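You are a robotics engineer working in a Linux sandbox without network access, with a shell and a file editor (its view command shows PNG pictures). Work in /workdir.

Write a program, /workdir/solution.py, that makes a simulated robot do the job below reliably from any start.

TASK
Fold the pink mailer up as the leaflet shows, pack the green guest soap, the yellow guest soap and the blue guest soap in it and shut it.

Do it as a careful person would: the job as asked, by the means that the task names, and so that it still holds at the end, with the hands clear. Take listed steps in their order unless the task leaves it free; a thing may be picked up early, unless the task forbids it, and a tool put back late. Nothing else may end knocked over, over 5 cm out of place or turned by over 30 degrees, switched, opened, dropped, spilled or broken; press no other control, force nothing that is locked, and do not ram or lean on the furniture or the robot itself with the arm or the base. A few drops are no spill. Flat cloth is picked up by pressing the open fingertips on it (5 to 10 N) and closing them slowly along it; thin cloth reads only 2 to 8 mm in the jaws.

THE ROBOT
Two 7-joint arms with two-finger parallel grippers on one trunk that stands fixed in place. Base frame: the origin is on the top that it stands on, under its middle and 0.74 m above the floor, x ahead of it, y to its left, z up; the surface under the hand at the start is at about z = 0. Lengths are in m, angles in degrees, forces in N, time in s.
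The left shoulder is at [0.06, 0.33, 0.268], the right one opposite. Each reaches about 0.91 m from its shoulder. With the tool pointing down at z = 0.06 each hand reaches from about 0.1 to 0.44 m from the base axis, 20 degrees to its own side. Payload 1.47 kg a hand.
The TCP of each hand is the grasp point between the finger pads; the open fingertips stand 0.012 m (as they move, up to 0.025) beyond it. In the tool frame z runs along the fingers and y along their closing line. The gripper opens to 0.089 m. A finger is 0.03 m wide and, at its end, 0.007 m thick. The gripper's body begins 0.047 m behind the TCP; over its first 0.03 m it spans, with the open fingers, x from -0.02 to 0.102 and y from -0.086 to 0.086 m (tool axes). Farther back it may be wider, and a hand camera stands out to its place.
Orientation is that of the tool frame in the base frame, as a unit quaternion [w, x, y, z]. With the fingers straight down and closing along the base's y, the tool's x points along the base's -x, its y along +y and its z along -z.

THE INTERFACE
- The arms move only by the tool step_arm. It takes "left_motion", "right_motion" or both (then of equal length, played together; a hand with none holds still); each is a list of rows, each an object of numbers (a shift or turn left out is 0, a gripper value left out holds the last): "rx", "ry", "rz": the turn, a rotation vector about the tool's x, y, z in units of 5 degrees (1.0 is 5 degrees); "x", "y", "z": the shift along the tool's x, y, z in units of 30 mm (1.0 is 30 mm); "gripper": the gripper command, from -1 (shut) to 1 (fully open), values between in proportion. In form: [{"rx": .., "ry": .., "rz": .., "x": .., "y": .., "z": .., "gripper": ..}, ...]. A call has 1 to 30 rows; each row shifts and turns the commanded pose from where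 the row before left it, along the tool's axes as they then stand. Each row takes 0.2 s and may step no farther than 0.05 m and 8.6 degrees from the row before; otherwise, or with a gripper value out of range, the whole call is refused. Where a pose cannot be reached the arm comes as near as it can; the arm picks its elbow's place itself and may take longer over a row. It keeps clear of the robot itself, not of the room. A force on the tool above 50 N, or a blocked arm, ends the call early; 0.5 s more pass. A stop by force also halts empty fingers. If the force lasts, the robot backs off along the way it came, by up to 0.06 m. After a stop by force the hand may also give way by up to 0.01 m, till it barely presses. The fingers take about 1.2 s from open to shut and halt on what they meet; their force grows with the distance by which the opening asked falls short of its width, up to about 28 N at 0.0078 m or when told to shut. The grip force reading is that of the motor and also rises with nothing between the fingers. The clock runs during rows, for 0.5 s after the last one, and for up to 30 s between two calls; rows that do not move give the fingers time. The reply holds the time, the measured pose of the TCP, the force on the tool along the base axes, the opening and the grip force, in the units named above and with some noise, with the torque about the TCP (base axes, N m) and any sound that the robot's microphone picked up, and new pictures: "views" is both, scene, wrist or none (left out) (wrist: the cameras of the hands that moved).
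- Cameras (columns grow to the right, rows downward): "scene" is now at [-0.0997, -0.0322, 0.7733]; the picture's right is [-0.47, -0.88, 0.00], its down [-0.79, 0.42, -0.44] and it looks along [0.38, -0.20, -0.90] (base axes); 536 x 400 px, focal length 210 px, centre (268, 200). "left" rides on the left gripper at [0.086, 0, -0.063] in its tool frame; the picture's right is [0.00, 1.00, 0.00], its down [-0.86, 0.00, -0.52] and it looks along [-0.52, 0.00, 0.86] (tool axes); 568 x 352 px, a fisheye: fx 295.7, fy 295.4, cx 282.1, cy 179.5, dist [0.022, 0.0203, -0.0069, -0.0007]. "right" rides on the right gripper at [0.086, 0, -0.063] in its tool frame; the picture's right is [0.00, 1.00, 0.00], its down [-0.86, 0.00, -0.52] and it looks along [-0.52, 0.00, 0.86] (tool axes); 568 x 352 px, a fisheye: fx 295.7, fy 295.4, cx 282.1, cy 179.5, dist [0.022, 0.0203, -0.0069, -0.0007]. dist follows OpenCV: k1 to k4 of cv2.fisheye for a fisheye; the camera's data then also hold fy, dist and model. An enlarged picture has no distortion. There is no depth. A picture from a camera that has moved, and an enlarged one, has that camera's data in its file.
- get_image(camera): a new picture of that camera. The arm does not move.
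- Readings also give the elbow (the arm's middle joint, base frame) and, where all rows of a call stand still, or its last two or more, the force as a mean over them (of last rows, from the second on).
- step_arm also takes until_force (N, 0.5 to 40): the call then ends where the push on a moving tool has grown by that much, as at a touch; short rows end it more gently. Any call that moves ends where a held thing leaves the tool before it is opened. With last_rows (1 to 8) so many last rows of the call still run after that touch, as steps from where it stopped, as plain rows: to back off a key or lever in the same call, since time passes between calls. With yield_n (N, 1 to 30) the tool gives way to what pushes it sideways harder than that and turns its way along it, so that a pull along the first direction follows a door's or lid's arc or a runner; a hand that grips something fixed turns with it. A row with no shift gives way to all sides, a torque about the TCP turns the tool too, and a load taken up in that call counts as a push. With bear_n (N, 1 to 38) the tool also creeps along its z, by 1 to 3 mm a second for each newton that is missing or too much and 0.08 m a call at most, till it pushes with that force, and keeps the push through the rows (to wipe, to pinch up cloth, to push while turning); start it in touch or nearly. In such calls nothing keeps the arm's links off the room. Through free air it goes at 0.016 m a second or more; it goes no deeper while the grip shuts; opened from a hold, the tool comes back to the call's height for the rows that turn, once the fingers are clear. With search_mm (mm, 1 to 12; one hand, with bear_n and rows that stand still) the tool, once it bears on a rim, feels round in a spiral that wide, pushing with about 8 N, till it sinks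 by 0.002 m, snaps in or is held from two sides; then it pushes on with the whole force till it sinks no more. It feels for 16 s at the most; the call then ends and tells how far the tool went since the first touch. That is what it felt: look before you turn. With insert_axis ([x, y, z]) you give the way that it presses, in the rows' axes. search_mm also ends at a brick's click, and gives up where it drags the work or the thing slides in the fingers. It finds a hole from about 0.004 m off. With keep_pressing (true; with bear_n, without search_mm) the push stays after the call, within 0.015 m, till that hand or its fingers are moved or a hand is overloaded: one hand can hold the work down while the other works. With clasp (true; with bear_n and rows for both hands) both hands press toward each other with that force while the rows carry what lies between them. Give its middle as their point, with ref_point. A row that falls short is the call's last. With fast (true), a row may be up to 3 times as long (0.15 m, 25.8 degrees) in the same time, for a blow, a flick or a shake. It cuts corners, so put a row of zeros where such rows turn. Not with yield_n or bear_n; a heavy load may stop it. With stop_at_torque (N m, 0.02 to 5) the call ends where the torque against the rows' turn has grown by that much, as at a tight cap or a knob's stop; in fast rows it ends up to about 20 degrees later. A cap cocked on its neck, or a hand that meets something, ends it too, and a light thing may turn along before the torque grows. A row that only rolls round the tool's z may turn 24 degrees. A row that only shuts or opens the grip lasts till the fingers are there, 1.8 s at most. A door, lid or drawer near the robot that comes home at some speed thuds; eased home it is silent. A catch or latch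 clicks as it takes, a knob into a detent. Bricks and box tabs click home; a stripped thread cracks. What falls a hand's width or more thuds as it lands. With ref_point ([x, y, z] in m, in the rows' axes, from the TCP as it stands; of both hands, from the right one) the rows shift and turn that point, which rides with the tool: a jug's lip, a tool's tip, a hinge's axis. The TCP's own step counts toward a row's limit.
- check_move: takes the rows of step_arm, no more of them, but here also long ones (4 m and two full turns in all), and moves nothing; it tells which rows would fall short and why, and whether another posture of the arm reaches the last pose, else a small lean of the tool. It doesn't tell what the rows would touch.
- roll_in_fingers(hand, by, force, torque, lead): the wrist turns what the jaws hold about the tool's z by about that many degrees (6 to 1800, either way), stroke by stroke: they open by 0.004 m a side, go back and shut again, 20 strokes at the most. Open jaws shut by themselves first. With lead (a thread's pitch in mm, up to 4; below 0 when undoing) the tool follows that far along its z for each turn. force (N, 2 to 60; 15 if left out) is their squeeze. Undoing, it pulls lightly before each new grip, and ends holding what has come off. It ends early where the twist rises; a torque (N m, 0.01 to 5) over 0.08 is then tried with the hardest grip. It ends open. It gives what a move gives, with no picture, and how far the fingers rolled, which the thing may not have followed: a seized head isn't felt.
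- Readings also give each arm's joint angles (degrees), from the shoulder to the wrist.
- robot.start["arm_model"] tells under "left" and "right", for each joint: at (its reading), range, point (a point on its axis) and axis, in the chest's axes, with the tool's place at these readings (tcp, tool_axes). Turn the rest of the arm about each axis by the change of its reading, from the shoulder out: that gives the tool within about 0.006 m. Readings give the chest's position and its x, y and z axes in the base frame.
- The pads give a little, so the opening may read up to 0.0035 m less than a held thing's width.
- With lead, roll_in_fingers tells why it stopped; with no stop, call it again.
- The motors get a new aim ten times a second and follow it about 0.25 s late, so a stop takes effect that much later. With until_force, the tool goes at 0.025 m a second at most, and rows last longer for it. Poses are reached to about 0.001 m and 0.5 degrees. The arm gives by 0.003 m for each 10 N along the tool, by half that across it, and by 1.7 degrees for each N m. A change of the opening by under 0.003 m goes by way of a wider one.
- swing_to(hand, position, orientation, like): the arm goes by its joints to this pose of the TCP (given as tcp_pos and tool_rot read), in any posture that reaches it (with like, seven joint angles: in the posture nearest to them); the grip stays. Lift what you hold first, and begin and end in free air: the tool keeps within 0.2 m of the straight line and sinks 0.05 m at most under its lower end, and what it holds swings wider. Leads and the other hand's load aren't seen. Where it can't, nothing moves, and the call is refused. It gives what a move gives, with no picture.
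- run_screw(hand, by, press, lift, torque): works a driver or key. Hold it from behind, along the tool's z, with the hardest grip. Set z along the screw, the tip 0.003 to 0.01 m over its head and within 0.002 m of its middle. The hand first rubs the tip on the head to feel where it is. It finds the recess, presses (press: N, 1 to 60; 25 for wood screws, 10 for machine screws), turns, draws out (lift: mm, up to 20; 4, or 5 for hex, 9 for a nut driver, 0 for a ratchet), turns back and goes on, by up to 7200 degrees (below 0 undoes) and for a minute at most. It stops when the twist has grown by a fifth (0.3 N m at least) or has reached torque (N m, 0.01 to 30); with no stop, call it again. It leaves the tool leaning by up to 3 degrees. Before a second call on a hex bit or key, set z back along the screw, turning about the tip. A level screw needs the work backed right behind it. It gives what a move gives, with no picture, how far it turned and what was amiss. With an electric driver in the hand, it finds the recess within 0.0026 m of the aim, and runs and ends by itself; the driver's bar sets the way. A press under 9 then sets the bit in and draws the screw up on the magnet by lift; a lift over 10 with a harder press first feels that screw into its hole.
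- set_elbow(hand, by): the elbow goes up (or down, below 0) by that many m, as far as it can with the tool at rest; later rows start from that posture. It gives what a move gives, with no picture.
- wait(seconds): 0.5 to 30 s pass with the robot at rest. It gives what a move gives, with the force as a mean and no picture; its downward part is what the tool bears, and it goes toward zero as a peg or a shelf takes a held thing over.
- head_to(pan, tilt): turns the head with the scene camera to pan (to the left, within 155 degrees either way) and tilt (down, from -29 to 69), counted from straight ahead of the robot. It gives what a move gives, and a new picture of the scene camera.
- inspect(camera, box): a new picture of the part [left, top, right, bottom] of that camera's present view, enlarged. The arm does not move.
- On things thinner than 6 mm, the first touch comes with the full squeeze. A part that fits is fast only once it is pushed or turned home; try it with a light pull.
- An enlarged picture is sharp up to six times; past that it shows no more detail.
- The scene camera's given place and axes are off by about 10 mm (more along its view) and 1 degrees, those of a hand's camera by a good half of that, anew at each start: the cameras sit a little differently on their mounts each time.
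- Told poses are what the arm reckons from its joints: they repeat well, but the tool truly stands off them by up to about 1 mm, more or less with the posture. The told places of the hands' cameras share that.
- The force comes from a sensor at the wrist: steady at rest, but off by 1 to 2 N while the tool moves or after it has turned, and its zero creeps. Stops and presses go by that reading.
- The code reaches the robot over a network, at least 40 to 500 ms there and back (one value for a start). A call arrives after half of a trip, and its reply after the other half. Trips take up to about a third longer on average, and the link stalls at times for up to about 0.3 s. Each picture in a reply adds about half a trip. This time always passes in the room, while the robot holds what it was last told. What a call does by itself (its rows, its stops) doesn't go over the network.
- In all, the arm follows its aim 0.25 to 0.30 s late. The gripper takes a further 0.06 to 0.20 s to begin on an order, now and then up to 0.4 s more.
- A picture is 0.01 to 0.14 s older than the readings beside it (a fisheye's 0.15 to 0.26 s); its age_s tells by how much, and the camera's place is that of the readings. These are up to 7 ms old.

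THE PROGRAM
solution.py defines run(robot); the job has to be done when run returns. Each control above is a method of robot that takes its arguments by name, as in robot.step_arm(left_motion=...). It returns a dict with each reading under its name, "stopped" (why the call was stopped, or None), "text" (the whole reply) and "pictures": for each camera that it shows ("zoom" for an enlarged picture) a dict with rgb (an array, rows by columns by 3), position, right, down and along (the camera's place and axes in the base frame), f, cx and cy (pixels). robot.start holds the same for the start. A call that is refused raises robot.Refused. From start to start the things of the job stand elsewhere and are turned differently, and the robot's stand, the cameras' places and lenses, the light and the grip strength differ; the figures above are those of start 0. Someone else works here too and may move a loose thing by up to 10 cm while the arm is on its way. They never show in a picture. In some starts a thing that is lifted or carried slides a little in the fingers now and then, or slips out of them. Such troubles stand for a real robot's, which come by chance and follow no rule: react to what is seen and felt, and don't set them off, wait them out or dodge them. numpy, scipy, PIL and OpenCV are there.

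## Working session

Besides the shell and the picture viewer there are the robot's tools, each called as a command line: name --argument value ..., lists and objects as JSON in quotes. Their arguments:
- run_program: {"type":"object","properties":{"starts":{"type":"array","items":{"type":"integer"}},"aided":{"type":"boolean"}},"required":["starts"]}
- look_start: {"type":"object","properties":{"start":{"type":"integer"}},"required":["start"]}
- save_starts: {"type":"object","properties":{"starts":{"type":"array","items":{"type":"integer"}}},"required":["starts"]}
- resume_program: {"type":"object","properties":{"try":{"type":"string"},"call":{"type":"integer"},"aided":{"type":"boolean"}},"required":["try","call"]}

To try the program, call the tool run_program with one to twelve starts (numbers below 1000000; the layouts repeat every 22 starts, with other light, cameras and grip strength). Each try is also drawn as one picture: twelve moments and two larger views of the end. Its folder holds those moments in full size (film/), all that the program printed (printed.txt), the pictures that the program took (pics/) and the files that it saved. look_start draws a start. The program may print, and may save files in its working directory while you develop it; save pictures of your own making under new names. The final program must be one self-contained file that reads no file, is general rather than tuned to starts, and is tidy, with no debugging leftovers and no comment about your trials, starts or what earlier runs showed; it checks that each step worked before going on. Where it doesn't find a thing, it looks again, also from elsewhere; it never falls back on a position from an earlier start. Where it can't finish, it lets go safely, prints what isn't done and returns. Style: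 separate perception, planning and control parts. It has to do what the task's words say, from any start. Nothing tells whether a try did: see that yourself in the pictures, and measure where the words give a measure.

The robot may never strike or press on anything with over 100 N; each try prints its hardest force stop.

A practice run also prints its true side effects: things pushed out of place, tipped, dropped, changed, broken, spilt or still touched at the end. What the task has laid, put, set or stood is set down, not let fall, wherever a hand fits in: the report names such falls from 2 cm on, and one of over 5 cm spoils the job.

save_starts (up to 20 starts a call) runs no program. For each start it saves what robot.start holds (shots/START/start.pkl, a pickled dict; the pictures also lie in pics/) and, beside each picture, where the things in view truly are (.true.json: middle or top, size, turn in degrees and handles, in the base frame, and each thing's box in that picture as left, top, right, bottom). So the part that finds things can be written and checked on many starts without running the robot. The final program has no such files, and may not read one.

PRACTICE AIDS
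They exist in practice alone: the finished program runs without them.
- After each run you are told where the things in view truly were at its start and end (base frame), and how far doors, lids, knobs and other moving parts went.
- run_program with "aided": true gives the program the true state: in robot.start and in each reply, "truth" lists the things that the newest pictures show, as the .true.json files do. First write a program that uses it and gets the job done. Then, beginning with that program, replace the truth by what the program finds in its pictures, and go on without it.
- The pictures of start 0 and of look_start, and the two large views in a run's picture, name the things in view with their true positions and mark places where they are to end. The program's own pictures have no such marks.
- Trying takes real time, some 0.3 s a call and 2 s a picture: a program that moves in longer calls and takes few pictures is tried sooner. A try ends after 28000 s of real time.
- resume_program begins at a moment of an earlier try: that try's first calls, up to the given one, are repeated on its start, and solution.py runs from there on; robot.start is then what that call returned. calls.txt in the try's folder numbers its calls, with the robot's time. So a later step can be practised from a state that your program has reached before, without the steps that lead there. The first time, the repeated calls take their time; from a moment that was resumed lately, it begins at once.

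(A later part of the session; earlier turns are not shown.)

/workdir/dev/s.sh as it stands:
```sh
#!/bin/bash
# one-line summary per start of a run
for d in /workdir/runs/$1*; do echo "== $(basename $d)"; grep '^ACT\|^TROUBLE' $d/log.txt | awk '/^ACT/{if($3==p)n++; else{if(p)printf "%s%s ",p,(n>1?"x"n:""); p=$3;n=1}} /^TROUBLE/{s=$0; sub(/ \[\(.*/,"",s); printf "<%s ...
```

run_program --starts '[3,5,7,9,12,14,19,2,4,8]' --aided true

```text
start 3: the program ran to its end; ended at 792 s after 155 calls; force stops 0; side effects: none; picture: runs/096_start3/film.png
truly, at the start (base frame, m): pink mailer middle [0.146, 0.171, 0.002], turned 92.0 degrees; green guest soap middle [0.164, -0.28, 0.01], turned -13.0 degrees; pink mailer inside top [0.142, 0.171, 0.003], turned 92.0 degrees; yellow guest soap middle [0.148, -0.144, 0.01], turned 175.0 degrees; blue guest soap middle [0.097, 0.501, 0.01], turned -23.0 degrees; pink mailer left front ear middle [0.228, 0.052, 0.002], turned to -0.0 degrees (shut 90.0, open 0.0); pink mailer front wall middle [0.224, 0.174, 0.002], turned to 0.0 degrees (shut 90.0, open 0.0); pink mailer left outer wall middle [0.151, 0.041, 0.002], turned to -0.0 degrees (shut 90.0, open 0.0); pink mailer left wall top middle [0.153, 0.011, 0.002], turned to -0.0 degrees (shut 90.0, open 0.0); pink mailer left inner wall middle [0.154, -0.018, 0.002], turned to 0.0 degrees (shut 90.0, open 0.0); pink mailer right front ear middle [0.217, 0.296, 0.002], turned to -0.0 degrees (shut 90.0, open 0.0); pink mailer left back ear middle [0.074, 0.045, 0.002], turned to 0.0 degrees (shut 90.0, open 0.0); pink mailer right inner wall middle [0.138, 0.359, 0.002], turned to 0.0 degrees (shut 90.0, open 0.0); pink mailer back wall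 middle [0.068, 0.168, 0.002], turned to -0.0 degrees (shut 90.0, open 0.0)
truly, at the end (base frame, m): pink mailer middle [0.146, 0.171, 0.002], turned 92.0 degrees; green guest soap middle [0.198, -0.219, 0.01], turned -18.0 degrees; pink mailer inside top [0.142, 0.171, 0.003], turned 92.0 degrees; yellow guest soap middle [0.237, -0.362, 0.01], turned 170.0 degrees; blue guest soap middle [0.097, 0.501, 0.01], turned -23.0 degrees; pink mailer right front ear middle [0.217, 0.296, 0.002], turned to -0.0 degrees (shut 90.0, open 0.0); pink mailer front wall middle [0.224, 0.174, 0.002], turned to 0.0 degrees (shut 90.0, open 0.0); pink mailer right outer wall middle [0.14, 0.301, 0.002], turned to -0.0 degrees (shut 90.0, open 0.0); pink mailer right wall top middle [0.139, 0.331, 0.002], turned to 0.0 degrees (shut 90.0, open 0.0); pink mailer right inner wall middle [0.138, 0.359, 0.002], turned to 0.0 degrees (shut 90.0, open 0.0); pink mailer left front ear middle [0.228, 0.052, 0.002], turned to -0.0 degrees (shut 90.0, open 0.0); pink mailer right back ear middle [0.064, 0.29, 0.002], turned to 0.0 degrees (shut 90.0, open 0.0); pink mailer back wall middle [0.068, 0.168, 0.002], turned to -0.0 degrees (shut 90.0, open 0.0); pink mailer left outer wall middle [0.151, 0.041, 0.002], turned to -0.0 degrees (shut 90.0, open 0.0); pink mailer left inner wall middle [0.154, -0.018, 0.002], turned to 0.0 degrees (shut 90.0, open 0.0); pink mailer left wall top middle [0.153, 0.011, 0.002], turned to -0.0 degrees (shut 90.0, open 0.0)
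truly, parts that move: pink mailer left front ear turns from 90 (shut) to 0 (open) degrees: -0 at the start, -0 to -0 on the way, -0 at the end; pink mailer front wall turns from 90 (shut) to 0 (open) degrees: 0 at the start, 0 to 0 on the way, 0 at the end; pink mailer left outer wall turns from 90 (shut) to 0 (open) degrees: -0 at the start, -0 to -0 on the way, -0 at the end; pink mailer left wall top turns from 90 (shut) to 0 (open) degrees: -0 at the start, -0 to -0 on the way, -0 at the end; pink mailer left inner wall turns from 90 (shut) to 0 (open) degrees: 0 at the start, 0 to 0 on the way, 0 at the end; pink mailer right front ear turns from 90 (shut) to 0 (open) degrees: -0 at the start, -0 to -0 on the way, -0 at the end; pink mailer left back ear turns from 90 (shut) to 0 (open) degrees: 0 at the start, 0 to 0 on the way, 0 at the end; pink mailer right inner wall turns from 90 (shut) to 0 (open) degrees: 0 at the start, 0 to 0 on the way, 0 at the end
park one: the green soap is no longer where it was
park one: no soap can be set aside
park one: no soap can be set aside
park one: no soap can be set aside
park one: no soap can be set aside
park one: no soap can be set aside
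park one: no soap can be set aside
park one: no soap can be set aside
park one: no soap can be set aside
park one: no soap can be set aside
park one: no soap can be set aside
park one: no soap can be set aside
park one: no soap can be set aside
park one: no soap can be set aside
park one: no soap can be set aside
park one: no soap can be set aside
park one: no soap can be set aside
park one: no soap can be set aside
park one: no soap can be set aside
park one: no soap can be set aside
park one: no soap can be set aside
park one: no soap can be set aside
park one: no soap can be set aside
Not done, nor anything after it: bringing the mailer to where it can be folded.

start 5: the program ran to its end; ended at 1261 s after 547 calls; force stops 1, the hardest at 50 N; side effects: none; picture: runs/096_start5/film.png
truly, at the start (base frame, m): pink mailer middle [0.141, -0.133, 0.002], turned 71.0 degrees; green guest soap middle [0.072, -0.49, 0.01], turned -75.0 degrees; pink mailer inside top [0.137, -0.131, 0.003], turned 71.0 degrees; yellow guest soap middle [0.227, -0.483, 0.01], turned -163.0 degrees; blue guest soap middle [0.11, 0.125, 0.01], turned -66.0 degrees; pink mailer right front ear middle [0.252, -0.041, 0.002], turned to -0.0 degrees (shut 90.0, open 0.0); coffee soap bar middle [-0.128, -0.58, 0.029], turned 88.0 degrees; pink mailer front wall middle [0.215, -0.158, 0.002], turned to 0.0 degrees (shut 90.0, open 0.0); pink mailer right outer wall middle [0.182, -0.01, 0.002], turned to -0.0 degrees (shut 90.0, open 0.0); pink mailer right wall top middle [0.192, 0.019, 0.002], turned to -0.0 degrees (shut 90.0, open 0.0); pink mailer right inner wall middle [0.201, 0.046, 0.002], turned to -0.0 degrees (shut 90.0, open 0.0); pink mailer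 right back ear middle [0.107, 0.007, 0.002], turned to 0.0 degrees (shut 90.0, open 0.0); pink mailer left front ear middle [0.175, -0.273, 0.002], turned to -0.0 degrees (shut 90.0, open 0.0); pink mailer back wall middle [0.067, -0.108, 0.002], turned to -0.0 degrees (shut 90.0, open 0.0); pink mailer left outer wall middle [0.1, -0.256, 0.002], turned to -0.0 degrees (shut 90.0, open 0.0)
truly, at the end (base frame, m): pink mailer middle [0.25, -0.091, 0.002], turned -90.0 degrees; green guest soap middle [0.072, -0.49, 0.01], turned -75.0 degrees; pink mailer inside top [0.254, -0.091, 0.003], turned -90.0 degrees; yellow guest soap middle [0.227, -0.483, 0.01], turned -163.0 degrees; blue guest soap middle [0.236, 0.362, 0.01], turned 10.0 degrees; pink mailer tuck flap middle [0.288, -0.091, 0.176], turned to 1.3 degrees (shut 90.0, open 0.0); pink mailer right lid wing middle [0.297, -0.202, 0.105], turned to 0.0 degrees (shut 90.0, open 0.0); pink mailer lid middle [0.297, -0.091, 0.104], turned to 8.0 degrees (shut 90.0, open 0.0); pink mailer right back ear middle [0.307, -0.213, 0.027], turned to -13.1 degrees (shut 90.0, open 0.0); pink mailer left lid wing middle [0.294, 0.02, 0.105], turned to 7.3 degrees (shut 90.0, open 0.0); pink mailer right front ear middle [0.192, -0.213, 0.026], turned to -12.9 degrees (shut 90.0, open 0.0); pink mailer right wall top middle [0.25, -0.251, 0.002], turned to 0.2 degrees (shut 90.0, open 0.0); pink mailer right outer wall middle [0.25, -0.221, 0.002], turned to 0.0 degrees (shut 90.0, open 0.0); pink mailer right inner wall middle [0.25, -0.28, 0.002], turned to -0.0 degrees (shut 90.0, open 0.0); pink mailer back wall middle [0.302, -0.091, 0.028], turned to 88.9 degrees (shut 90.0, open 0.0); pink mailer left inner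 wall middle [0.25, 0.053, 0.05], turned to 62.0 degrees (shut 90.0, open 0.0)
truly, parts that move: pink mailer right front ear turns from 90 (shut) to 0 (open) degrees: -0 at the start, -27.9 to 5.2 on the way, -12.9 at the end; pink mailer front wall turns from 90 (shut) to 0 (open) degrees: 0 at the start, 0 to 146.3 on the way, 86.7 at the end; pink mailer right outer wall turns from 90 (shut) to 0 (open) degrees: -0 at the start, -0 to 0.5 on the way, 0 at the end; pink mailer right wall top turns from 90 (shut) to 0 (open) degrees: -0 at the start, -0 to 0.2 on the way, 0.2 at the end; pink mailer right inner wall turns from 90 (shut) to 0 (open) degrees: -0 at the start, -0 to -0 on the way, -0 at the end; pink mailer right back ear turns from 90 (shut) to 0 (open) degrees: 0 at the start, -27.8 to 0.1 on the way, -13.1 at the end; pink mailer left front ear turns from 90 (shut) to 0 (open) degrees: -0 at the start, -27.9 to 170.5 on the way, 90.7 at the end; pink mailer back wall turns from 90 (shut) to 0 (open) degrees: -0 at the start, -0 to 147.7 on the way, 88.9 at the end
fold back: stopped in row 28 (right hand): the force on the tool passed its limit at 50 N (the readings are from after the stop); the commanded pose is now the measured one
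Not done, nor anything after it: locking the left side.

start 7: the program ran to its end; ended at 1056 s after 294 calls; force stops 0; side effects: none; picture: runs/096_start7/film.png
truly, at the start (base frame, m): pink mailer middle [0.164, -0.118, 0.002], turned 110.0 degrees; green guest soap middle [0.057, -0.512, 0.01], turned 124.0 degrees; pink mailer inside top [0.16, -0.12, 0.003], turned 110.0 degrees; yellow guest soap middle [0.176, -0.514, 0.01], turned -63.0 degrees; blue guest soap middle [0.002, 0.12, 0.01], turned -82.0 degrees; pink mailer front wall middle [0.237, -0.092, 0.002], turned to 0.0 degrees (shut 90.0, open 0.0); pink mailer left front ear middle [0.277, -0.207, 0.002], turned to -0.0 degrees (shut 90.0, open 0.0); coffee soap bar middle [-0.078, -0.53, 0.029], turned 88.0 degrees; pink mailer right front ear middle [0.194, 0.023, 0.002], turned to -0.0 degrees (shut 90.0, open 0.0); pink mailer left outer wall middle [0.208, -0.241, 0.002], turned to -0.0 degrees (shut 90.0, open 0.0); pink mailer left wall top middle [0.218, -0.269, 0.002], turned to -0.0 degrees (shut 90.0, open 0.0); pink mailer left inner wall middle [0.228, -0.296, 0.002], turned to 0.0 degrees (shut 90.0, open 0.0); pink mailer right outer wall middle [0.12, 0.004, 0.002], turned to -0.0 degrees (shut 90.0, open 0.0); pink mailer right wall top middle [0.11, 0.032, 0.002], turned to 0.0 degrees (shut 90.0, open 0.0); pink mailer left back ear middle [0.133, -0.259, 0.002], turned to 0.0 degrees (shut 90.0, open 0.0); pink mailer back wall middle [0.09, -0.145, 0.002], turned to -0.0 degrees (shut 90.0, open 0.0)
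truly, at the end (base frame, m): pink mailer middle [0.164, -0.118, 0.002], turned 110.0 degrees; green guest soap middle [0.057, -0.512, 0.01], turned 124.0 degrees; pink mailer inside top [0.16, -0.12, 0.003], turned 110.0 degrees; yellow guest soap middle [0.176, -0.514, 0.01], turned -63.0 degrees; blue guest soap middle [0.002, 0.12, 0.01], turned -82.0 degrees; pink mailer left front ear middle [0.277, -0.207, 0.002], turned to -0.0 degrees (shut 90.0, open 0.0); pink mailer left wall top middle [0.218, -0.269, 0.002], turned to -0.0 degrees (shut 90.0, open 0.0); pink mailer left inner wall middle [0.228, -0.296, 0.002], turned to 0.0 degrees (shut 90.0, open 0.0); pink mailer left outer wall middle [0.208, -0.241, 0.002], turned to -0.0 degrees (shut 90.0, open 0.0); pink mailer front wall middle [0.237, -0.092, 0.002], turned to 0.0 degrees (shut 90.0, open 0.0); pink mailer left back ear middle [0.133, -0.259, 0.002], turned to 0.0 degrees (shut 90.0, open 0.0); pink mailer back wall middle [0.09, -0.145, 0.002], turned to -0.0 degrees (shut 90.0, open 0.0); pink mailer right front ear middle [0.194, 0.023, 0.002], turned to -0.0 degrees (shut 90.0, open 0.0); pink mailer left lid wing middle [0.056, -0.276, 0.002], turned to 0.0 degrees (shut 90.0, open 0.0); pink mailer right inner wall middle [0.1, 0.059, 0.002], turned to 0.0 degrees (shut 90.0, open 0.0)
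truly, parts that move: pink mailer front wall turns from 90 (shut) to 0 (open) degrees: 0 at the start, 0 to 0 on the way, 0 at the end; pink mailer left front ear turns from 90 (shut) to 0 (open) degrees: -0 at the start, -0 to -0 on the way, -0 at the end; pink mailer right front ear turns from 90 (shut) to 0 (open) degrees: -0 at the start, -0 to -0 on the way, -0 at the end; pink mailer left outer wall turns from 90 (shut) to 0 (open) degrees: -0 at the start, -0 to -0 on the way, -0 at the end; pink mailer left wall top turns from 90 (shut) to 0 (open) degrees: -0 at the start, -0 to -0 on the way, -0 at the end; pink mailer left inner wall turns from 90 (shut) to 0 (open) degrees: 0 at the start, 0 to 0 on the way, 0 at the end; pink mailer right outer wall turns from 90 (shut) to 0 (open) degrees: -0 at the start, -0 to -0 on the way, -0 at the end; pink mailer right wall top turns from 90 (shut) to 0 (open) degrees: 0 at the start, 0 to 0 on the way, 0 at the end
park one: a pose is out of reach
park one: a pose is out of reach
park one: a pose is out of reach
park one: a pose is out of reach
park one: a pose is out of reach
park one: a pose is out of reach
park one: a pose is out of reach
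park one: a pose is out of reach
park one: a pose is out of reach
park one: a pose is out of reach
park one: a pose is out of reach
park one: a pose is out of reach
park one: a pose is out of reach
park one: a pose is out of reach
park one: a pose is out of reach
park one: a pose is out of reach
park one: a pose is out of reach
park one: a pose is out of reach
park one: a pose is out of reach
park one: a pose is out of reach
park one: a pose is out of reach
park one: a pose is out of reach
park one: a pose is out of reach
park one: a pose is out of reach
Not done, nor anything after it: bringing the mailer to where it can be folded.

start 9: the program ran to its end; ended at 2063 s after 975 calls; force stops 3, the hardest at 60 N; side effects: none; picture: runs/096_start9/film.png
truly, at the start (base frame, m): pink mailer middle [0.11, 0.151, 0.002], turned -95.0 degrees; green guest soap middle [0.214, 0.475, 0.01], turned -135.0 degrees; pink mailer inside top [0.114, 0.15, 0.003], turned -95.0 degrees; yellow guest soap middle [0.058, 0.537, 0.01], turned -12.0 degrees; blue guest soap middle [0.22, -0.076, 0.01], turned -143.0 degrees; mailer leaflet middle [0.456, 0.052, 0.133], turned -100.0 degrees; pink mailer tuck flap middle [0.336, 0.13, 0.002], turned to -0.0 degrees (shut 90.0, open 0.0); pink mailer right lid wing middle [0.254, 0.026, 0.002], turned to 0.0 degrees (shut 90.0, open 0.0); pink mailer lid middle [0.264, 0.136, 0.002], turned to -0.0 degrees (shut 90.0, open 0.0); pink mailer right back ear middle [0.175, 0.022, 0.002], turned to 0.0 degrees (shut 90.0, open 0.0); pink mailer left lid wing middle [0.275, 0.247, 0.002], turned to 0.0 degrees (shut 90.0, open 0.0); pink mailer back wall middle [0.188, 0.143, 0.002], turned to -0.0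 degrees (shut 90.0, open 0.0); coffee soap bar middle [0.378, 0.53, 0.029], turned -92.0 degrees
truly, at the end (base frame, m): pink mailer middle [0.267, -0.066, 0.002], turned -91.0 degrees; green guest soap middle [0.214, 0.475, 0.01], turned -135.0 degrees; pink mailer inside top [0.271, -0.066, 0.003], turned -91.0 degrees; yellow guest soap middle [0.058, 0.537, 0.01], turned -12.0 degrees; blue guest soap middle [0.423, -0.266, 0.01], turned -170.0 degrees; pink mailer tuck flap middle [0.3, -0.066, 0.176], turned to 1.4 degrees (shut 90.0, open 0.0); pink mailer right lid wing middle [0.31, -0.178, 0.105], turned to 0.1 degrees (shut 90.0, open 0.0); pink mailer lid middle [0.311, -0.067, 0.104], turned to 6.6 degrees (shut 90.0, open 0.0); pink mailer right wall top middle [0.266, -0.166, 0.055], turned to 86.3 degrees (shut 90.0, open 0.0); pink mailer left lid wing middle [0.311, 0.045, 0.105], turned to 1.4 degrees (shut 90.0, open 0.0); pink mailer left inner wall middle [0.269, 0.102, 0.058], turned to 0.4 degrees (shut 90.0, open 0.0); pink mailer right outer wall middle [0.266, -0.17, 0.028], turned to 89.5 degrees (shut 90.0, open 0.0); pink mailer right inner wall middle [0.266, -0.162, 0.029], turned to 92.9 degrees (shut 90.0, open 0.0); pink mailer left wall top middle [0.269, 0.08, 0.038], turned to 0.3 degrees (shut 90.0, open 0.0); mailer leaflet middle [0.46, 0.057, 0.133], turned -100.0 degrees; pink mailer back wall middle [0.318, -0.067, 0.028], turned to 91.4 degrees (shut 90.0, open 0.0)
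truly, parts that move: pink mailer tuck flap turns from 90 (shut) to 0 (open) degrees: -0 at the start, -0.6 to 3.9 on the way, 1.4 at the end; pink mailer right lid wing turns from 90 (shut) to 0 (open) degrees: 0 at the start, 0 to 0.2 on the way, 0.1 at the end; pink mailer lid turns from 90 (shut) to 0 (open) degrees: -0 at the start, -0 to 18 on the way, 6.6 at the end; pink mailer right back ear turns from 90 (shut) to 0 (open) degrees: 0 at the start, -25.9 to 166 on the way, 89.4 at the end; pink mailer left lid wing turns from 90 (shut) to 0 (open) degrees: 0 at the start, 0 to 1.6 on the way, 1.4 at the end; pink mailer back wall turns from 90 (shut) to 0 (open) degrees: -0 at the start, -0 to 146.9 on the way, 91.4 at the end; pink mailer left back ear turns from 90 (shut) to 0 (open) degrees: 0 at the start, -25.9 to 168.7 on the way, 98.7 at the end; pink mailer left inner wall turns from 90 (shut) to 0 (open) degrees: 0 at the start, 0 to 10.8 on the way, 0.4 at the end
lock side: stopped in row 22 (left hand): the force on the tool passed its limit at 54 N (the readings are from after the stop); the commanded pose is now the measured one
lock side: stopped in row 21 (left hand): the force on the tool passed its limit at 53 N (the readings are from after the stop); the commanded pose is now the measured one
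lock side: stopped in row 22 (left hand): the force on the tool passed its limit at 60 N (the readings are from after the stop); the commanded pose is now the measured one
Not done, nor anything after it: locking the left side.

start 12: the program ran to its end; ended at 1080 s after 456 calls; force stops 0; side effects: none; picture: runs/096_start12/film.png
truly, at the start (base frame, m): pink mailer middle [0.155, 0.151, 0.002], turned -59.0 degrees; green guest soap middle [0.233, 0.556, 0.01], turned -136.0 degrees; pink mailer inside top [0.159, 0.153, 0.003], turned -59.0 degrees; yellow guest soap middle [0.13, 0.664, 0.01], turned 79.0 degrees; blue guest soap middle [0.348, -0.021, 0.01], turned -76.0 degrees; mailer leaflet middle [0.511, 0.195, 0.133], turned -91.0 degrees; pink mailer right lid wing middle [0.346, 0.138, 0.002], turned to 0.0 degrees (shut 90.0, open 0.0); pink mailer right back ear middle [0.284, 0.087, 0.002], turned to 0.0 degrees (shut 90.0, open 0.0); pink mailer right inner wall middle [0.254, -0.01, 0.002], turned to 0.0 degrees (shut 90.0, open 0.0); pink mailer right wall top middle [0.239, 0.015, 0.002], turned to 0.0 degrees (shut 90.0, open 0.0); pink mailer right outer wall middle [0.223, 0.04, 0.002], turned to -0.0 degrees (shut 90.0, open 0.0); pink mailer lid middle [0.287, 0.232, 0.002], turned to -0.0 degrees (shut 90.0, open 0.0); pink mailer tuck flap middle [0.349, 0.27, 0.002], turned to -0.0 degrees (shut 90.0, open 0.0); pink mailer back wall middle [0.222, 0.192, 0.002], turned to -0.0 degrees (shut 90.0, open 0.0); pink mailer right front ear middle [0.154, 0.007, 0.002], turned to -0.0 degrees (shut 90.0, open 0.0); coffee soap bar middle [0.378, 0.63, 0.029], turned -92.0 degrees
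truly, at the end (base frame, m): pink mailer middle [0.27, 0.091, 0.002], turned -89.0 degrees; green guest soap middle [0.233, 0.556, 0.01], turned -136.0 degrees; pink mailer inside top [0.274, 0.091, 0.003], turned -89.0 degrees; yellow guest soap middle [0.13, 0.664, 0.01], turned 79.0 degrees; blue guest soap middle [0.424, -0.264, 0.01], turned 10.0 degrees; pink mailer tuck flap middle [0.31, 0.091, 0.176], turned to 1.4 degrees (shut 90.0, open 0.0); pink mailer left lid wing middle [0.316, 0.203, 0.105], turned to 0.8 degrees (shut 90.0, open 0.0); pink mailer lid middle [0.318, 0.092, 0.104], turned to 8.0 degrees (shut 90.0, open 0.0); pink mailer left back ear middle [0.326, 0.213, 0.026], turned to -12.0 degrees (shut 90.0, open 0.0); pink mailer right lid wing middle [0.318, -0.019, 0.105], turned to 4.6 degrees (shut 90.0, open 0.0); mailer leaflet middle [0.511, 0.195, 0.133], turned -91.0 degrees; pink mailer left front ear middle [0.212, 0.212, 0.026], turned to -11.5 degrees (shut 90.0, open 0.0); pink mailer left wall top middle [0.268, 0.251, 0.002], turned to 0.2 degrees (shut 90.0, open 0.0); pink mailer left outer wall middle [0.269, 0.221, 0.002], turned to -0.0 degrees (shut 90.0, open 0.0); pink mailer left inner wall middle [0.268, 0.28, 0.002], turned to -0.0 degrees (shut 90.0, open 0.0); pink mailer right inner wall middle [0.272, -0.056, 0.05], turned to 56.9 degrees (shut 90.0, open 0.0)
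truly, parts that move: pink mailer right lid wing turns from 90 (shut) to 0 (open) degrees: 0 at the start, 0 to 5.1 on the way, 4.6 at the end; pink mailer right back ear turns from 90 (shut) to 0 (open) degrees: 0 at the start, -26.1 to 166.3 on the way, 92.6 at the end; pink mailer right inner wall turns from 90 (shut) to 0 (open) degrees: 0 at the start, 0 to 116.9 on the way, 56.9 at the end; pink mailer right wall top turns from 90 (shut) to 0 (open) degrees: 0 at the start, -0.3 to 73.6 on the way, 34.4 at the end; pink mailer right outer wall turns from 90 (shut) to 0 (open) degrees: -0 at the start, -0.1 to 90.8 on the way, 21.3 at the end; pink mailer lid turns from 90 (shut) to 0 (open) degrees: -0 at the start, -0 to 19.5 on the way, 8 at the end; pink mailer tuck flap turns from 90 (shut) to 0 (open) degrees: -0 at the start, -1 to 3.5 on the way, 1.4 at the end; pink mailer back wall turns from 90 (shut) to 0 (open) degrees: -0 at the start, -0 to 146.9 on the way, 88.2 at the end
Not done, nor anything after it: locking the right side.

start 14: the program ran to its end; ended at 1440 s after 639 calls; force stops 0; side effects: none; picture: runs/096_start14/film.png
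truly, at the start (base frame, m): pink mailer middle [0.179, -0.127, 0.002], turned 109.0 degrees; green guest soap middle [0.094, -0.469, 0.01], turned 63.0 degrees; pink mailer inside top [0.175, -0.129, 0.003], turned 109.0 degrees; yellow guest soap middle [0.212, -0.416, 0.01], turned -77.0 degrees; blue guest soap middle [0.058, 0.168, 0.01], turned 107.0 degrees; pink mailer front wall middle [0.252, -0.102, 0.002], turned to 0.0 degrees (shut 90.0, open 0.0); pink mailer left front ear middle [0.29, -0.219, 0.002], turned to -0.0 degrees (shut 90.0, open 0.0); pink mailer right front ear middle [0.212, 0.013, 0.002], turned to -0.0 degrees (shut 90.0, open 0.0); pink mailer left outer wall middle [0.22, -0.25, 0.002], turned to -0.0 degrees (shut 90.0, open 0.0); pink mailer left wall top middle [0.23, -0.279, 0.002], turned to -0.0 degrees (shut 90.0, open 0.0); pink mailer left inner wall middle [0.239, -0.306, 0.002], turned to 0.0 degrees (shut 90.0, open 0.0); pink mailer right outer wall middle [0.137, -0.004, 0.002], turned to -0.0 degrees (shut 90.0, open 0.0); pink mailer right wall top middle [0.127, 0.024, 0.002], turned to 0.0 degrees (shut 90.0, open 0.0); coffee soap bar middle [-0.128, -0.48, 0.029], turned 88.0 degrees; pink mailer right inner wall middle [0.118, 0.052, 0.002], turned to 0.0 degrees (shut 90.0, open 0.0); pink mailer back wall middle [0.104, -0.152, 0.002], turned to -0.0 degrees (shut 90.0, open 0.0)
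truly, at the end (base frame, m): pink mailer middle [0.213, -0.09, 0.002], turned 139.0 degrees; green guest soap middle [0.094, -0.469, 0.01], turned 63.0 degrees; pink mailer inside top [0.21, -0.093, 0.003], turned 139.0 degrees; yellow guest soap middle [0.212, -0.416, 0.01], turned -77.0 degrees; blue guest soap middle [0.24, 0.345, 0.01], turned -175.0 degrees; pink mailer left back ear middle [0.255, -0.228, 0.002], turned to 0.0 degrees (shut 90.0, open 0.0); pink mailer left wall top middle [0.334, -0.195, 0.002], turned to -0.0 degrees (shut 90.0, open 0.0); pink mailer left inner wall middle [0.356, -0.214, 0.002], turned to -0.0 degrees (shut 90.0, open 0.0); pink mailer left outer wall middle [0.311, -0.176, 0.002], turned to 0.0 degrees (shut 90.0, open 0.0); pink mailer left lid wing middle [0.195, -0.28, 0.002], turned to 0.0 degrees (shut 90.0, open 0.0); pink mailer left front ear middle [0.355, -0.113, 0.001], turned to -1.6 degrees (shut 90.0, open 0.0); pink mailer back wall middle [0.162, -0.149, 0.002], turned to -0.0 degrees (shut 90.0, open 0.0); pink mailer lid middle [0.112, -0.207, 0.002], turned to 0.1 degrees (shut 90.0, open 0.0); pink mailer front wall middle [0.264, -0.032, 0.002], turned to 0.0 degrees (shut 90.0, open 0.0); pink mailer right front ear middle [0.171, 0.048, 0.002], turned to -0.0 degrees (shut 90.0, open 0.0); pink mailer tuck flap middle [0.064, -0.262, 0.002], turned to -0.0 degrees (shut 90.0, open 0.0)
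truly, parts that move: pink mailer front wall turns from 90 (shut) to 0 (open) degrees: 0 at the start, -0.7 to 0.1 on the way, 0 at the end; pink mailer left front ear turns from 90 (shut) to 0 (open) degrees: -0 at the start, -7.7 to 3.2 on the way, -1.6 at the end; pink mailer right front ear turns from 90 (shut) to 0 (open) degrees: -0 at the start, -0.5 to 3.7 on the way, -0 at the end; pink mailer left outer wall turns from 90 (shut) to 0 (open) degrees: -0 at the start, -0 to -0 on the way, 0 at the end; pink mailer left wall top turns from 90 (shut) to 0 (open) degrees: -0 at the start, -0 to -0 on the way, -0 at the end; pink mailer left inner wall turns from 90 (shut) to 0 (open) degrees: 0 at the start, 0 to 0 on the way, -0 at the end; pink mailer right outer wall turns from 90 (shut) to 0 (open) degrees: -0 at the start, -0.1 to 0.4 on the way, 0 at the end; pink mailer right wall top turns from 90 (shut) to 0 (open) degrees: 0 at the start, 0 to 0 on the way, -0 at the end
Not done, nor anything after it: bringing the mailer to where it can be folded.

start 19: the program ran to its end; ended at 1216 s after 511 calls; force stops 0; side effects: none; picture: runs/096_start19/film.png
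truly, at the start (base frame, m): pink mailer middle [0.211, -0.078, 0.002], turned 102.0 degrees; green guest soap middle [0.201, -0.417, 0.01], turned -145.0 degrees; pink mailer inside top [0.207, -0.078, 0.003], turned 102.0 degrees; yellow guest soap middle [0.29, -0.405, 0.01], turned 84.0 degrees; blue guest soap middle [0.225, 0.336, 0.01], turned 30.0 degrees; pink mailer front wall middle [0.287, -0.061, 0.002], turned to 0.0 degrees (shut 90.0, open 0.0); pink mailer left front ear middle [0.313, -0.18, 0.002], turned to -0.0 degrees (shut 90.0, open 0.0); pink mailer right front ear middle [0.26, 0.058, 0.002], turned to -0.0 degrees (shut 90.0, open 0.0); pink mailer left outer wall middle [0.239, -0.204, 0.002], turned to -0.0 degrees (shut 90.0, open 0.0); pink mailer left wall top middle [0.246, -0.234, 0.002], turned to -0.0 degrees (shut 90.0, open 0.0); pink mailer left inner wall middle [0.252, -0.262, 0.002], turned to 0.0 degrees (shut 90.0, open 0.0); pink mailer right outer wall middle [0.183, 0.049, 0.002], turned to -0.0 degrees (shut 90.0, open 0.0); pink mailer right wall top middle [0.177, 0.079, 0.002], turned to 0.0 degrees (shut 90.0, open 0.0); coffee soap bar middle [-0.028, -0.48, 0.029], turned 88.0 degrees; pink mailer back wall middle [0.135, -0.094, 0.002], turned to -0.0 degrees (shut 90.0, open 0.0); pink mailer right inner wall middle [0.171, 0.107, 0.002], turned to 0.0 degrees (shut 90.0, open 0.0)
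truly, at the end (base frame, m): pink mailer middle [0.267, -0.091, 0.002], turned -91.0 degrees; green guest soap middle [0.201, -0.417, 0.01], turned -145.0 degrees; pink mailer inside top [0.271, -0.091, 0.003], turned -91.0 degrees; yellow guest soap middle [0.29, -0.405, 0.01], turned 84.0 degrees; blue guest soap middle [0.225, 0.336, 0.01], turned 30.0 degrees; pink mailer tuck flap middle [0.309, -0.091, 0.177], turned to 1.3 degrees (shut 90.0, open 0.0); pink mailer right lid wing middle [0.314, -0.203, 0.105], turned to 0.0 degrees (shut 90.0, open 0.0); pink mailer lid middle [0.316, -0.092, 0.104], turned to 7.9 degrees (shut 90.0, open 0.0); pink mailer right back ear middle [0.322, -0.213, 0.026], turned to -11.3 degrees (shut 90.0, open 0.0); pink mailer left lid wing middle [0.318, 0.02, 0.105], turned to -0.4 degrees (shut 90.0, open 0.0); pink mailer right front ear middle [0.208, -0.212, 0.026], turned to -10.9 degrees (shut 90.0, open 0.0); pink mailer right wall top middle [0.265, -0.251, 0.002], turned to 0.2 degrees (shut 90.0, open 0.0); pink mailer right outer wall middle [0.265, -0.221, 0.002], turned to -0.0 degrees (shut 90.0, open 0.0); pink mailer right inner wall middle [0.264, -0.28, 0.002], turned to -0.0 degrees (shut 90.0, open 0.0); pink mailer back wall middle [0.32, -0.092, 0.028], turned to 87.6 degrees (shut 90.0, open 0.0); pink mailer left inner wall middle [0.269, 0.05, 0.04], turned to 60.9 degrees (shut 90.0, open 0.0)
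truly, parts that move: pink mailer front wall turns from 90 (shut) to 0 (open) degrees: 0 at the start, 0 to 145 on the way, 85.9 at the end; pink mailer left front ear turns from 90 (shut) to 0 (open) degrees: -0 at the start, -24.6 to 172 on the way, 94.6 at the end; pink mailer right front ear turns from 90 (shut) to 0 (open) degrees: -0 at the start, -24.6 to 4.5 on the way, -10.9 at the end; pink mailer left outer wall turns from 90 (shut) to 0 (open) degrees: -0 at the start, -0 to 90.5 on the way, 12.9 at the end; pink mailer left wall top turns from 90 (shut) to 0 (open) degrees: -0 at the start, -0.3 to 90.8 on the way, 55.2 at the end; pink mailer left inner wall turns from 90 (shut) to 0 (open) degrees: 0 at the start, 0 to 110.5 on the way, 60.9 at the end; pink mailer right outer wall turns from 90 (shut) to 0 (open) degrees: -0 at the start, -0 to 0.4 on the way, -0 at the end; pink mailer right wall top turns from 90 (shut) to 0 (open) degrees: 0 at the start, -0.1 to 0.2 on the way, 0.2 at the end
lock side: the side did not roll down
Not done, nor anything after it: locking the left side.

start 2: the program ran to its end; ended at 1891 s after 881 calls; force stops 0; side effects: none; picture: runs/096_start2/film.png
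truly, at the start (base frame, m): pink mailer middle [0.126, -0.131, 0.002], turned -96.0 degrees; green guest soap middle [0.252, 0.125, 0.01], turned -144.0 degrees; pink mailer inside top [0.13, -0.131, 0.003], turned -96.0 degrees; yellow guest soap middle [0.136, 0.158, 0.01], turned -82.0 degrees; blue guest soap middle [0.264, -0.462, 0.01], turned 91.0 degrees; mailer leaflet middle [0.496, -0.241, 0.133], turned -100.0 degrees; pink mailer tuck flap middle [0.352, -0.155, 0.002], turned to -0.0 degrees (shut 90.0, open 0.0); pink mailer left lid wing middle [0.292, -0.037, 0.002], turned to 0.0 degrees (shut 90.0, open 0.0); pink mailer lid middle [0.279, -0.147, 0.002], turned to -0.0 degrees (shut 90.0, open 0.0); pink mailer left back ear middle [0.215, -0.017, 0.002], turned to 0.0 degrees (shut 90.0, open 0.0); pink mailer back wall middle [0.203, -0.139, 0.002], turned to -0.0 degrees (shut 90.0, open 0.0); coffee soap bar middle [0.378, 0.23, 0.029], turned -92.0 degrees; pink mailer right lid wing middle [0.268, -0.258, 0.002], turned to 0.0 degrees (shut 90.0, open 0.0); pink mailer left outer wall middle [0.139, -0.002, 0.002], turned to -0.0 degrees (shut 90.0, open 0.0); pink mailer left wall top middle [0.142, 0.028, 0.002], turned to -0.0 degrees (shut 90.0, open 0.0); pink mailer left inner wall middle [0.145, 0.057, 0.002], turned to 0.0 degrees (shut 90.0, open 0.0)
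truly, at the end (base frame, m): pink mailer middle [0.287, -0.152, 0.002], turned -92.0 degrees; green guest soap middle [0.294, -0.208, 0.013], turned -1.0 degrees; yellow guest soap middle [0.293, -0.152, 0.013], turned 178.0 degrees; blue guest soap middle [0.293, -0.095, 0.013], turned 177.0 degrees; pink mailer tuck flap middle [0.245, -0.151, 0.113], turned to 73.0 degrees (shut 90.0, open 0.0); pink mailer right lid wing middle [0.284, -0.243, 0.076], turned to 93.5 degrees (shut 90.0, open 0.0); pink mailer lid middle [0.301, -0.152, 0.09], turned to 44.1 degrees (shut 90.0, open 0.0); pink mailer right wall top middle [0.283, -0.252, 0.055], turned to 86.7 degrees (shut 90.0, open 0.0); pink mailer right inner wall middle [0.284, -0.248, 0.029], turned to 92.5 degrees (shut 90.0, open 0.0); pink mailer right outer wall middle [0.283, -0.255, 0.028], turned to 89.5 degrees (shut 90.0, open 0.0); pink mailer right front ear middle [0.251, -0.251, 0.029], turned to 89.4 degrees (shut 90.0, open 0.0); mailer leaflet middle [0.496, -0.241, 0.133], turned -100.0 degrees; pink mailer left lid wing middle [0.29, -0.062, 0.076], turned to 96.3 degrees (shut 90.0, open 0.0); coffee soap bar middle [0.378, 0.23, 0.029], turned -92.0 degrees; pink mailer back wall middle [0.337, -0.154, 0.028], turned to 91.4 degrees (shut 90.0, open 0.0); pink mailer front wall middle [0.232, -0.15, 0.028], turned to 83.7 degrees (shut 90.0, open 0.0)
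truly, parts that move: pink mailer tuck flap turns from 90 (shut) to 0 (open) degrees: -0 at the start, -0.8 to 126 on the way, 73 at the end; pink mailer left lid wing turns from 90 (shut) to 0 (open) degrees: 0 at the start, 0 to 165 on the way, 96.3 at the end; pink mailer lid turns from 90 (shut) to 0 (open) degrees: -0 at the start, -0 to 75.3 on the way, 44.1 at the end; pink mailer left back ear turns from 90 (shut) to 0 (open) degrees: 0 at the start, -24.3 to 165.3 on the way, 89.4 at the end; pink mailer back wall turns from 90 (shut) to 0 (open) degrees: -0 at the start, -0 to 146.4 on the way, 91.4 at the end; pink mailer right lid wing turns from 90 (shut) to 0 (open) degrees: 0 at the start, 0 to 160.3 on the way, 93.5 at the end; pink mailer left outer wall turns from 90 (shut) to 0 (open) degrees: -0 at the start, -0 to 90.7 on the way, 89.5 at the end; pink mailer left wall top turns from 90 (shut) to 0 (open) degrees: -0 at the start, -0.4 to 97.9 on the way, 88.3 at the end
Not done, nor anything after it: tucking in.

start 4: the program ran to its end; ended at 1368 s after 547 calls; force stops 3, the hardest at 59 N; side effects: none; picture: runs/096_start4/film.png
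truly, at the start (base frame, m): pink mailer middle [0.107, 0.146, 0.002], turned -87.0 degrees; green guest soap middle [0.26, 0.403, 0.01], turned -145.0 degrees; pink mailer inside top [0.111, 0.146, 0.003], turned -87.0 degrees; yellow guest soap middle [0.159, 0.479, 0.01], turned 163.0 degrees; blue guest soap middle [0.11, -0.174, 0.01], turned -45.0 degrees; mailer leaflet middle [0.484, 0.214, 0.133], turned -82.0 degrees; pink mailer tuck flap middle [0.334, 0.159, 0.002], turned to -0.0 degrees (shut 90.0, open 0.0); pink mailer right lid wing middle [0.268, 0.044, 0.002], turned to 0.0 degrees (shut 90.0, open 0.0); pink mailer lid middle [0.261, 0.155, 0.002], turned to -0.0 degrees (shut 90.0, open 0.0); pink mailer left lid wing middle [0.255, 0.266, 0.002], turned to 0.0 degrees (shut 90.0, open 0.0); pink mailer right back ear middle [0.19, 0.028, 0.002], turned to 0.0 degrees (shut 90.0, open 0.0); pink mailer back wall middle [0.185, 0.151, 0.002], turned to -0.0 degrees (shut 90.0, open 0.0); pink mailer left back ear middle [0.176, 0.273, 0.002], turned to 0.0 degrees (shut 90.0, open 0.0); pink mailer right outer wall middle [0.114, 0.016, 0.002], turned to -0.0 degrees (shut 90.0, open 0.0)
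truly, at the end (base frame, m): pink mailer middle [0.271, -0.067, 0.002], turned -90.0 degrees; green guest soap middle [0.26, 0.403, 0.01], turned -145.0 degrees; pink mailer inside top [0.275, -0.067, 0.003], turned -90.0 degrees; yellow guest soap middle [0.159, 0.479, 0.01], turned 163.0 degrees; blue guest soap middle [0.309, -0.353, 0.01], turned -5.0 degrees; pink mailer tuck flap middle [0.305, -0.067, 0.176], turned to 1.3 degrees (shut 90.0, open 0.0); pink mailer right lid wing middle [0.314, -0.179, 0.105], turned to 0.0 degrees (shut 90.0, open 0.0); pink mailer lid middle [0.315, -0.068, 0.104], turned to 6.3 degrees (shut 90.0, open 0.0); pink mailer right wall top middle [0.271, -0.168, 0.055], turned to 87.7 degrees (shut 90.0, open 0.0); pink mailer left lid wing middle [0.315, 0.044, 0.105], turned to 1.5 degrees (shut 90.0, open 0.0); mailer leaflet middle [0.484, 0.214, 0.133], turned -82.0 degrees; pink mailer left inner wall middle [0.272, 0.1, 0.058], turned to 1.1 degrees (shut 90.0, open 0.0); pink mailer right outer wall middle [0.271, -0.171, 0.028], turned to 89.5 degrees (shut 90.0, open 0.0); pink mailer right inner wall middle [0.271, -0.164, 0.029], turned to 91.6 degrees (shut 90.0, open 0.0); pink mailer left wall top middle [0.272, 0.079, 0.038], turned to 1.0 degrees (shut 90.0, open 0.0); pink mailer back wall middle [0.322, -0.068, 0.028], turned to 91.4 degrees (shut 90.0, open 0.0)
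truly, parts that move: pink mailer tuck flap turns from 90 (shut) to 0 (open) degrees: -0 at the start, -0.7 to 3.6 on the way, 1.3 at the end; pink mailer right lid wing turns from 90 (shut) to 0 (open) degrees: 0 at the start, 0 to 0 on the way, 0 at the end; pink mailer lid turns from 90 (shut) to 0 (open) degrees: -0 at the start, -0 to 19.2 on the way, 6.3 at the end; pink mailer left lid wing turns from 90 (shut) to 0 (open) degrees: 0 at the start, -0.1 to 1.9 on the way, 1.5 at the end; pink mailer right back ear turns from 90 (shut) to 0 (open) degrees: 0 at the start, -26.8 to 166 on the way, 89.7 at the end; pink mailer back wall turns from 90 (shut) to 0 (open) degrees: -0 at the start, -0 to 147.1 on the way, 91.4 at the end; pink mailer left back ear turns from 90 (shut) to 0 (open) degrees: 0 at the start, -26.8 to 171.6 on the way, 100.8 at the end; pink mailer right outer wall turns from 90 (shut) to 0 (open) degrees: -0 at the start, -0 to 90.7 on the way, 89.5 at the end
lock side: stopped in row 22 (left hand): the force on the tool passed its limit at 54 N (the readings are from after the stop); the commanded pose is now the measured one
lock side: stopped in row 22 (left hand): the force on the tool passed its limit at 56 N (the readings are from after the stop); the commanded pose is now the measured one
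lock side: stopped in row 20 (left hand): the force on the tool passed its limit at 59 N (the readings are from after the stop); the commanded pose is now the measured one
Not done, nor anything after it: locking the left side.

start 8: the program ran to its end; ended at 2062 s after 1000 calls; force stops 0; side effects: none; picture: runs/096_start8/film.png
truly, at the start (base frame, m): pink mailer middle [0.124, 0.061, 0.002], turned -96.0 degrees; green guest soap middle [0.289, 0.354, 0.01], turned 83.0 degrees; pink mailer inside top [0.128, 0.06, 0.003], turned -96.0 degrees; yellow guest soap middle [0.207, 0.347, 0.01], turned 97.0 degrees; blue guest soap middle [0.171, -0.203, 0.01], turned -1.0 degrees; mailer leaflet middle [0.491, -0.082, 0.133], turned -93.0 degrees; pink mailer tuck flap middle [0.35, 0.036, 0.002], turned to -0.0 degrees (shut 90.0, open 0.0); pink mailer lid middle [0.278, 0.044, 0.002], turned to -0.0 degrees (shut 90.0, open 0.0); pink mailer left lid wing middle [0.291, 0.155, 0.002], turned to 0.0 degrees (shut 90.0, open 0.0); coffee soap bar middle [0.378, 0.43, 0.029], turned -92.0 degrees; pink mailer right lid wing middle [0.267, -0.066, 0.002], turned to 0.0 degrees (shut 90.0, open 0.0); pink mailer back wall middle [0.202, 0.052, 0.002], turned to -0.0 degrees (shut 90.0, open 0.0); pink mailer left back ear middle [0.214, 0.174, 0.002], turned to 0.0 degrees (shut 90.0, open 0.0); pink mailer right back ear middle [0.188, -0.069, 0.002], turned to 0.0 degrees (shut 90.0, open 0.0); pink mailer left outer wall middle [0.138, 0.19, 0.002], turned to -0.0 degrees (shut 90.0, open 0.0); pink mailer left wall top middle [0.142, 0.22, 0.002], turned to -0.0 degrees (shut 90.0, open 0.0)
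truly, at the end (base frame, m): pink mailer middle [0.285, 0.146, 0.002], turned -90.0 degrees; pink mailer left wall top middle [0.285, 0.246, 0.055], turned to 89.4 degrees (shut 90.0, open 0.0); pink mailer lid middle [0.286, 0.146, 0.052], turned to 91.1 degrees (shut 90.0, open 0.0); pink mailer left lid wing middle [0.286, 0.236, 0.033], turned to 94.0 degrees (shut 90.0, open 0.0); pink mailer left inner wall middle [0.285, 0.242, 0.029], turned to 89.8 degrees (shut 90.0, open 0.0); pink mailer left outer wall middle [0.285, 0.249, 0.028], turned to 89.5 degrees (shut 90.0, open 0.0); pink mailer back wall middle [0.336, 0.146, 0.028], turned to 91.4 degrees (shut 90.0, open 0.0); pink mailer front wall middle [0.233, 0.146, 0.028], turned to 88.9 degrees (shut 90.0, open 0.0); pink mailer tuck flap middle [0.236, 0.146, 0.027], turned to 88.5 degrees (shut 90.0, open 0.0); pink mailer right wall top middle [0.285, 0.046, 0.055], turned to 86.3 degrees (shut 90.0, open 0.0); mailer leaflet middle [0.498, -0.083, 0.133], turned -94.0 degrees; pink mailer right lid wing middle [0.286, 0.055, 0.033], turned to 94.7 degrees (shut 90.0, open 0.0); pink mailer right inner wall middle [0.285, 0.049, 0.029], turned to 92.9 degrees (shut 90.0, open 0.0); coffee soap bar middle [0.378, 0.43, 0.029], turned -92.0 degrees; pink mailer right outer wall middle [0.285, 0.042, 0.028], turned to 89.5 degrees (shut 90.0, open 0.0); pink mailer right front ear middle [0.256, 0.046, 0.027], turned to 89.6 degrees (shut 90.0, open 0.0)
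truly, parts that move: pink mailer tuck flap turns from 90 (shut) to 0 (open) degrees: -0 at the start, -0.7 to 115.5 on the way, 88.5 at the end; pink mailer lid turns from 90 (shut) to 0 (open) degrees: -0 at the start, -1.6 to 91.1 on the way, 91.1 at the end; pink mailer left lid wing turns from 90 (shut) to 0 (open) degrees: 0 at the start, 0 to 161.3 on the way, 94 at the end; pink mailer right lid wing turns from 90 (shut) to 0 (open) degrees: 0 at the start, -0.1 to 162.7 on the way, 94.7 at the end; pink mailer back wall turns from 90 (shut) to 0 (open) degrees: -0 at the start, -0 to 147.1 on the way, 91.4 at the end; pink mailer left back ear turns from 90 (shut) to 0 (open) degrees: 0 at the start, -26.7 to 170.2 on the way, 89.4 at the end; pink mailer right back ear turns from 90 (shut) to 0 (open) degrees: 0 at the start, -26.7 to 167 on the way, 89.5 at the end; pink mailer left outer wall turns from 90 (shut) to 0 (open) degrees: -0 at the start, -0 to 90.7 on the way, 89.5 at the end
The mailer is folded, packed and shut.
```

```bash
cd /workdir
dev/s.sh 096 3 | cut -c1-330 | sed 's/<park_one: no soap can be set aside> //g; s/<park_one: a pose is out of reach> //g'
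```

```text
== 096_start12
survey park_one claspx2 raise_lid clasp stand_lid lift_front f_front f_back f_ears lift_side lock_sidex3
== 096_start14
survey park_one claspx23
== 096_start19
survey claspx5 raise_lid clasp stand_lid lift_front f_front f_back f_ears lift_side <lock_side: the side did not roll down> lock_sidex3
== 096_start2
survey park_onex2 clasp raise_lid clasp stand_lid lift_front f_front f_back f_ears lift_side lock_side f_ears lift_side lock_side pack_next pack_nextx2 f_wing f_wing bend_tuck f_tuck f_lid tuck_inx4
== 096_start3
survey <park_one: the green soap is no longer where it was> <park_one: 
== 096_start4
survey park_one clasp raise_lid clasp stand_lid lift_front f_front f_back f_ears lift_side lock_side f_ears lift_side <lock_side: stopped in row 22 (left hand): the force on the tool passed its limit > <lock_side: stopped in row 22 (left hand): the force on the tool passed its limit > lock_sidex2 <lock_side: stopped in row 20 (l
#466 stopped in row 22 (left hand): the force on the tool passed its limit at 54 N (the readings are from afte
#491 stopped in row 22 (left hand): the force on the tool passed its limit at 56 N (the readings are from afte
#535 stopped in row 20 (left hand): the force on the tool passed its limit at 59 N (the readings are from afte
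== 096_start5
survey park_one claspx4 raise_lid clasp stand_lid lift_front f_front <f_back: stopped in row 28 (right hand): the force on the tool passed its limit> f_back f_back f_ears lift_side lock_sidex3
#332 stopped in row 28 (right hand): the force on the tool passed its limit at 50 N (the readings are from aft
== 096_start7
survey <park_on
#33 right hand out of reach, approached as far as the arm can: row 19 (row 19: the arm would meet the other ar
#44 right hand out of reach, approached as far as the arm can: row 20 (row 20: the arm would meet the other ar
#55 right hand out of reach, approached as far as the arm can: row 19 (row 19: the arm would meet the other ar
== 096_start8
survey park_onex4 claspx5 raise_lid clasp stand_lid lift_front f_front f_back f_ears lift_side lock_side f_ears lift_side lock_side pack_nextx3 pack_next f_wing f_wing bend_tuck f_tuck f_lid tuck_in press_lid
== 096_start9
survey park_one claspx18 raise_lid clasp stand_lid lift_front f_front f_back f_ears lift_side lock_side f_ears lift_side <lock_side: stopped in row 22 (left hand): the force on the tool passed its limit > <lock_side: stopped in row 21 (left hand): the force on the tool passed its limit > lock_sidex2 <lock_side: stopped in row 22
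#894 stopped in row 22 (left hand): the force on the tool passed its limit at 54 N (the readings are from afte
#919 stopped in row 21 (left hand): the force on the tool passed its limit at 53 N (the readings are from afte
#963 stopped in row 22 (left hand): the force on the tool passed its limit at 60 N (the readings are from afte
```

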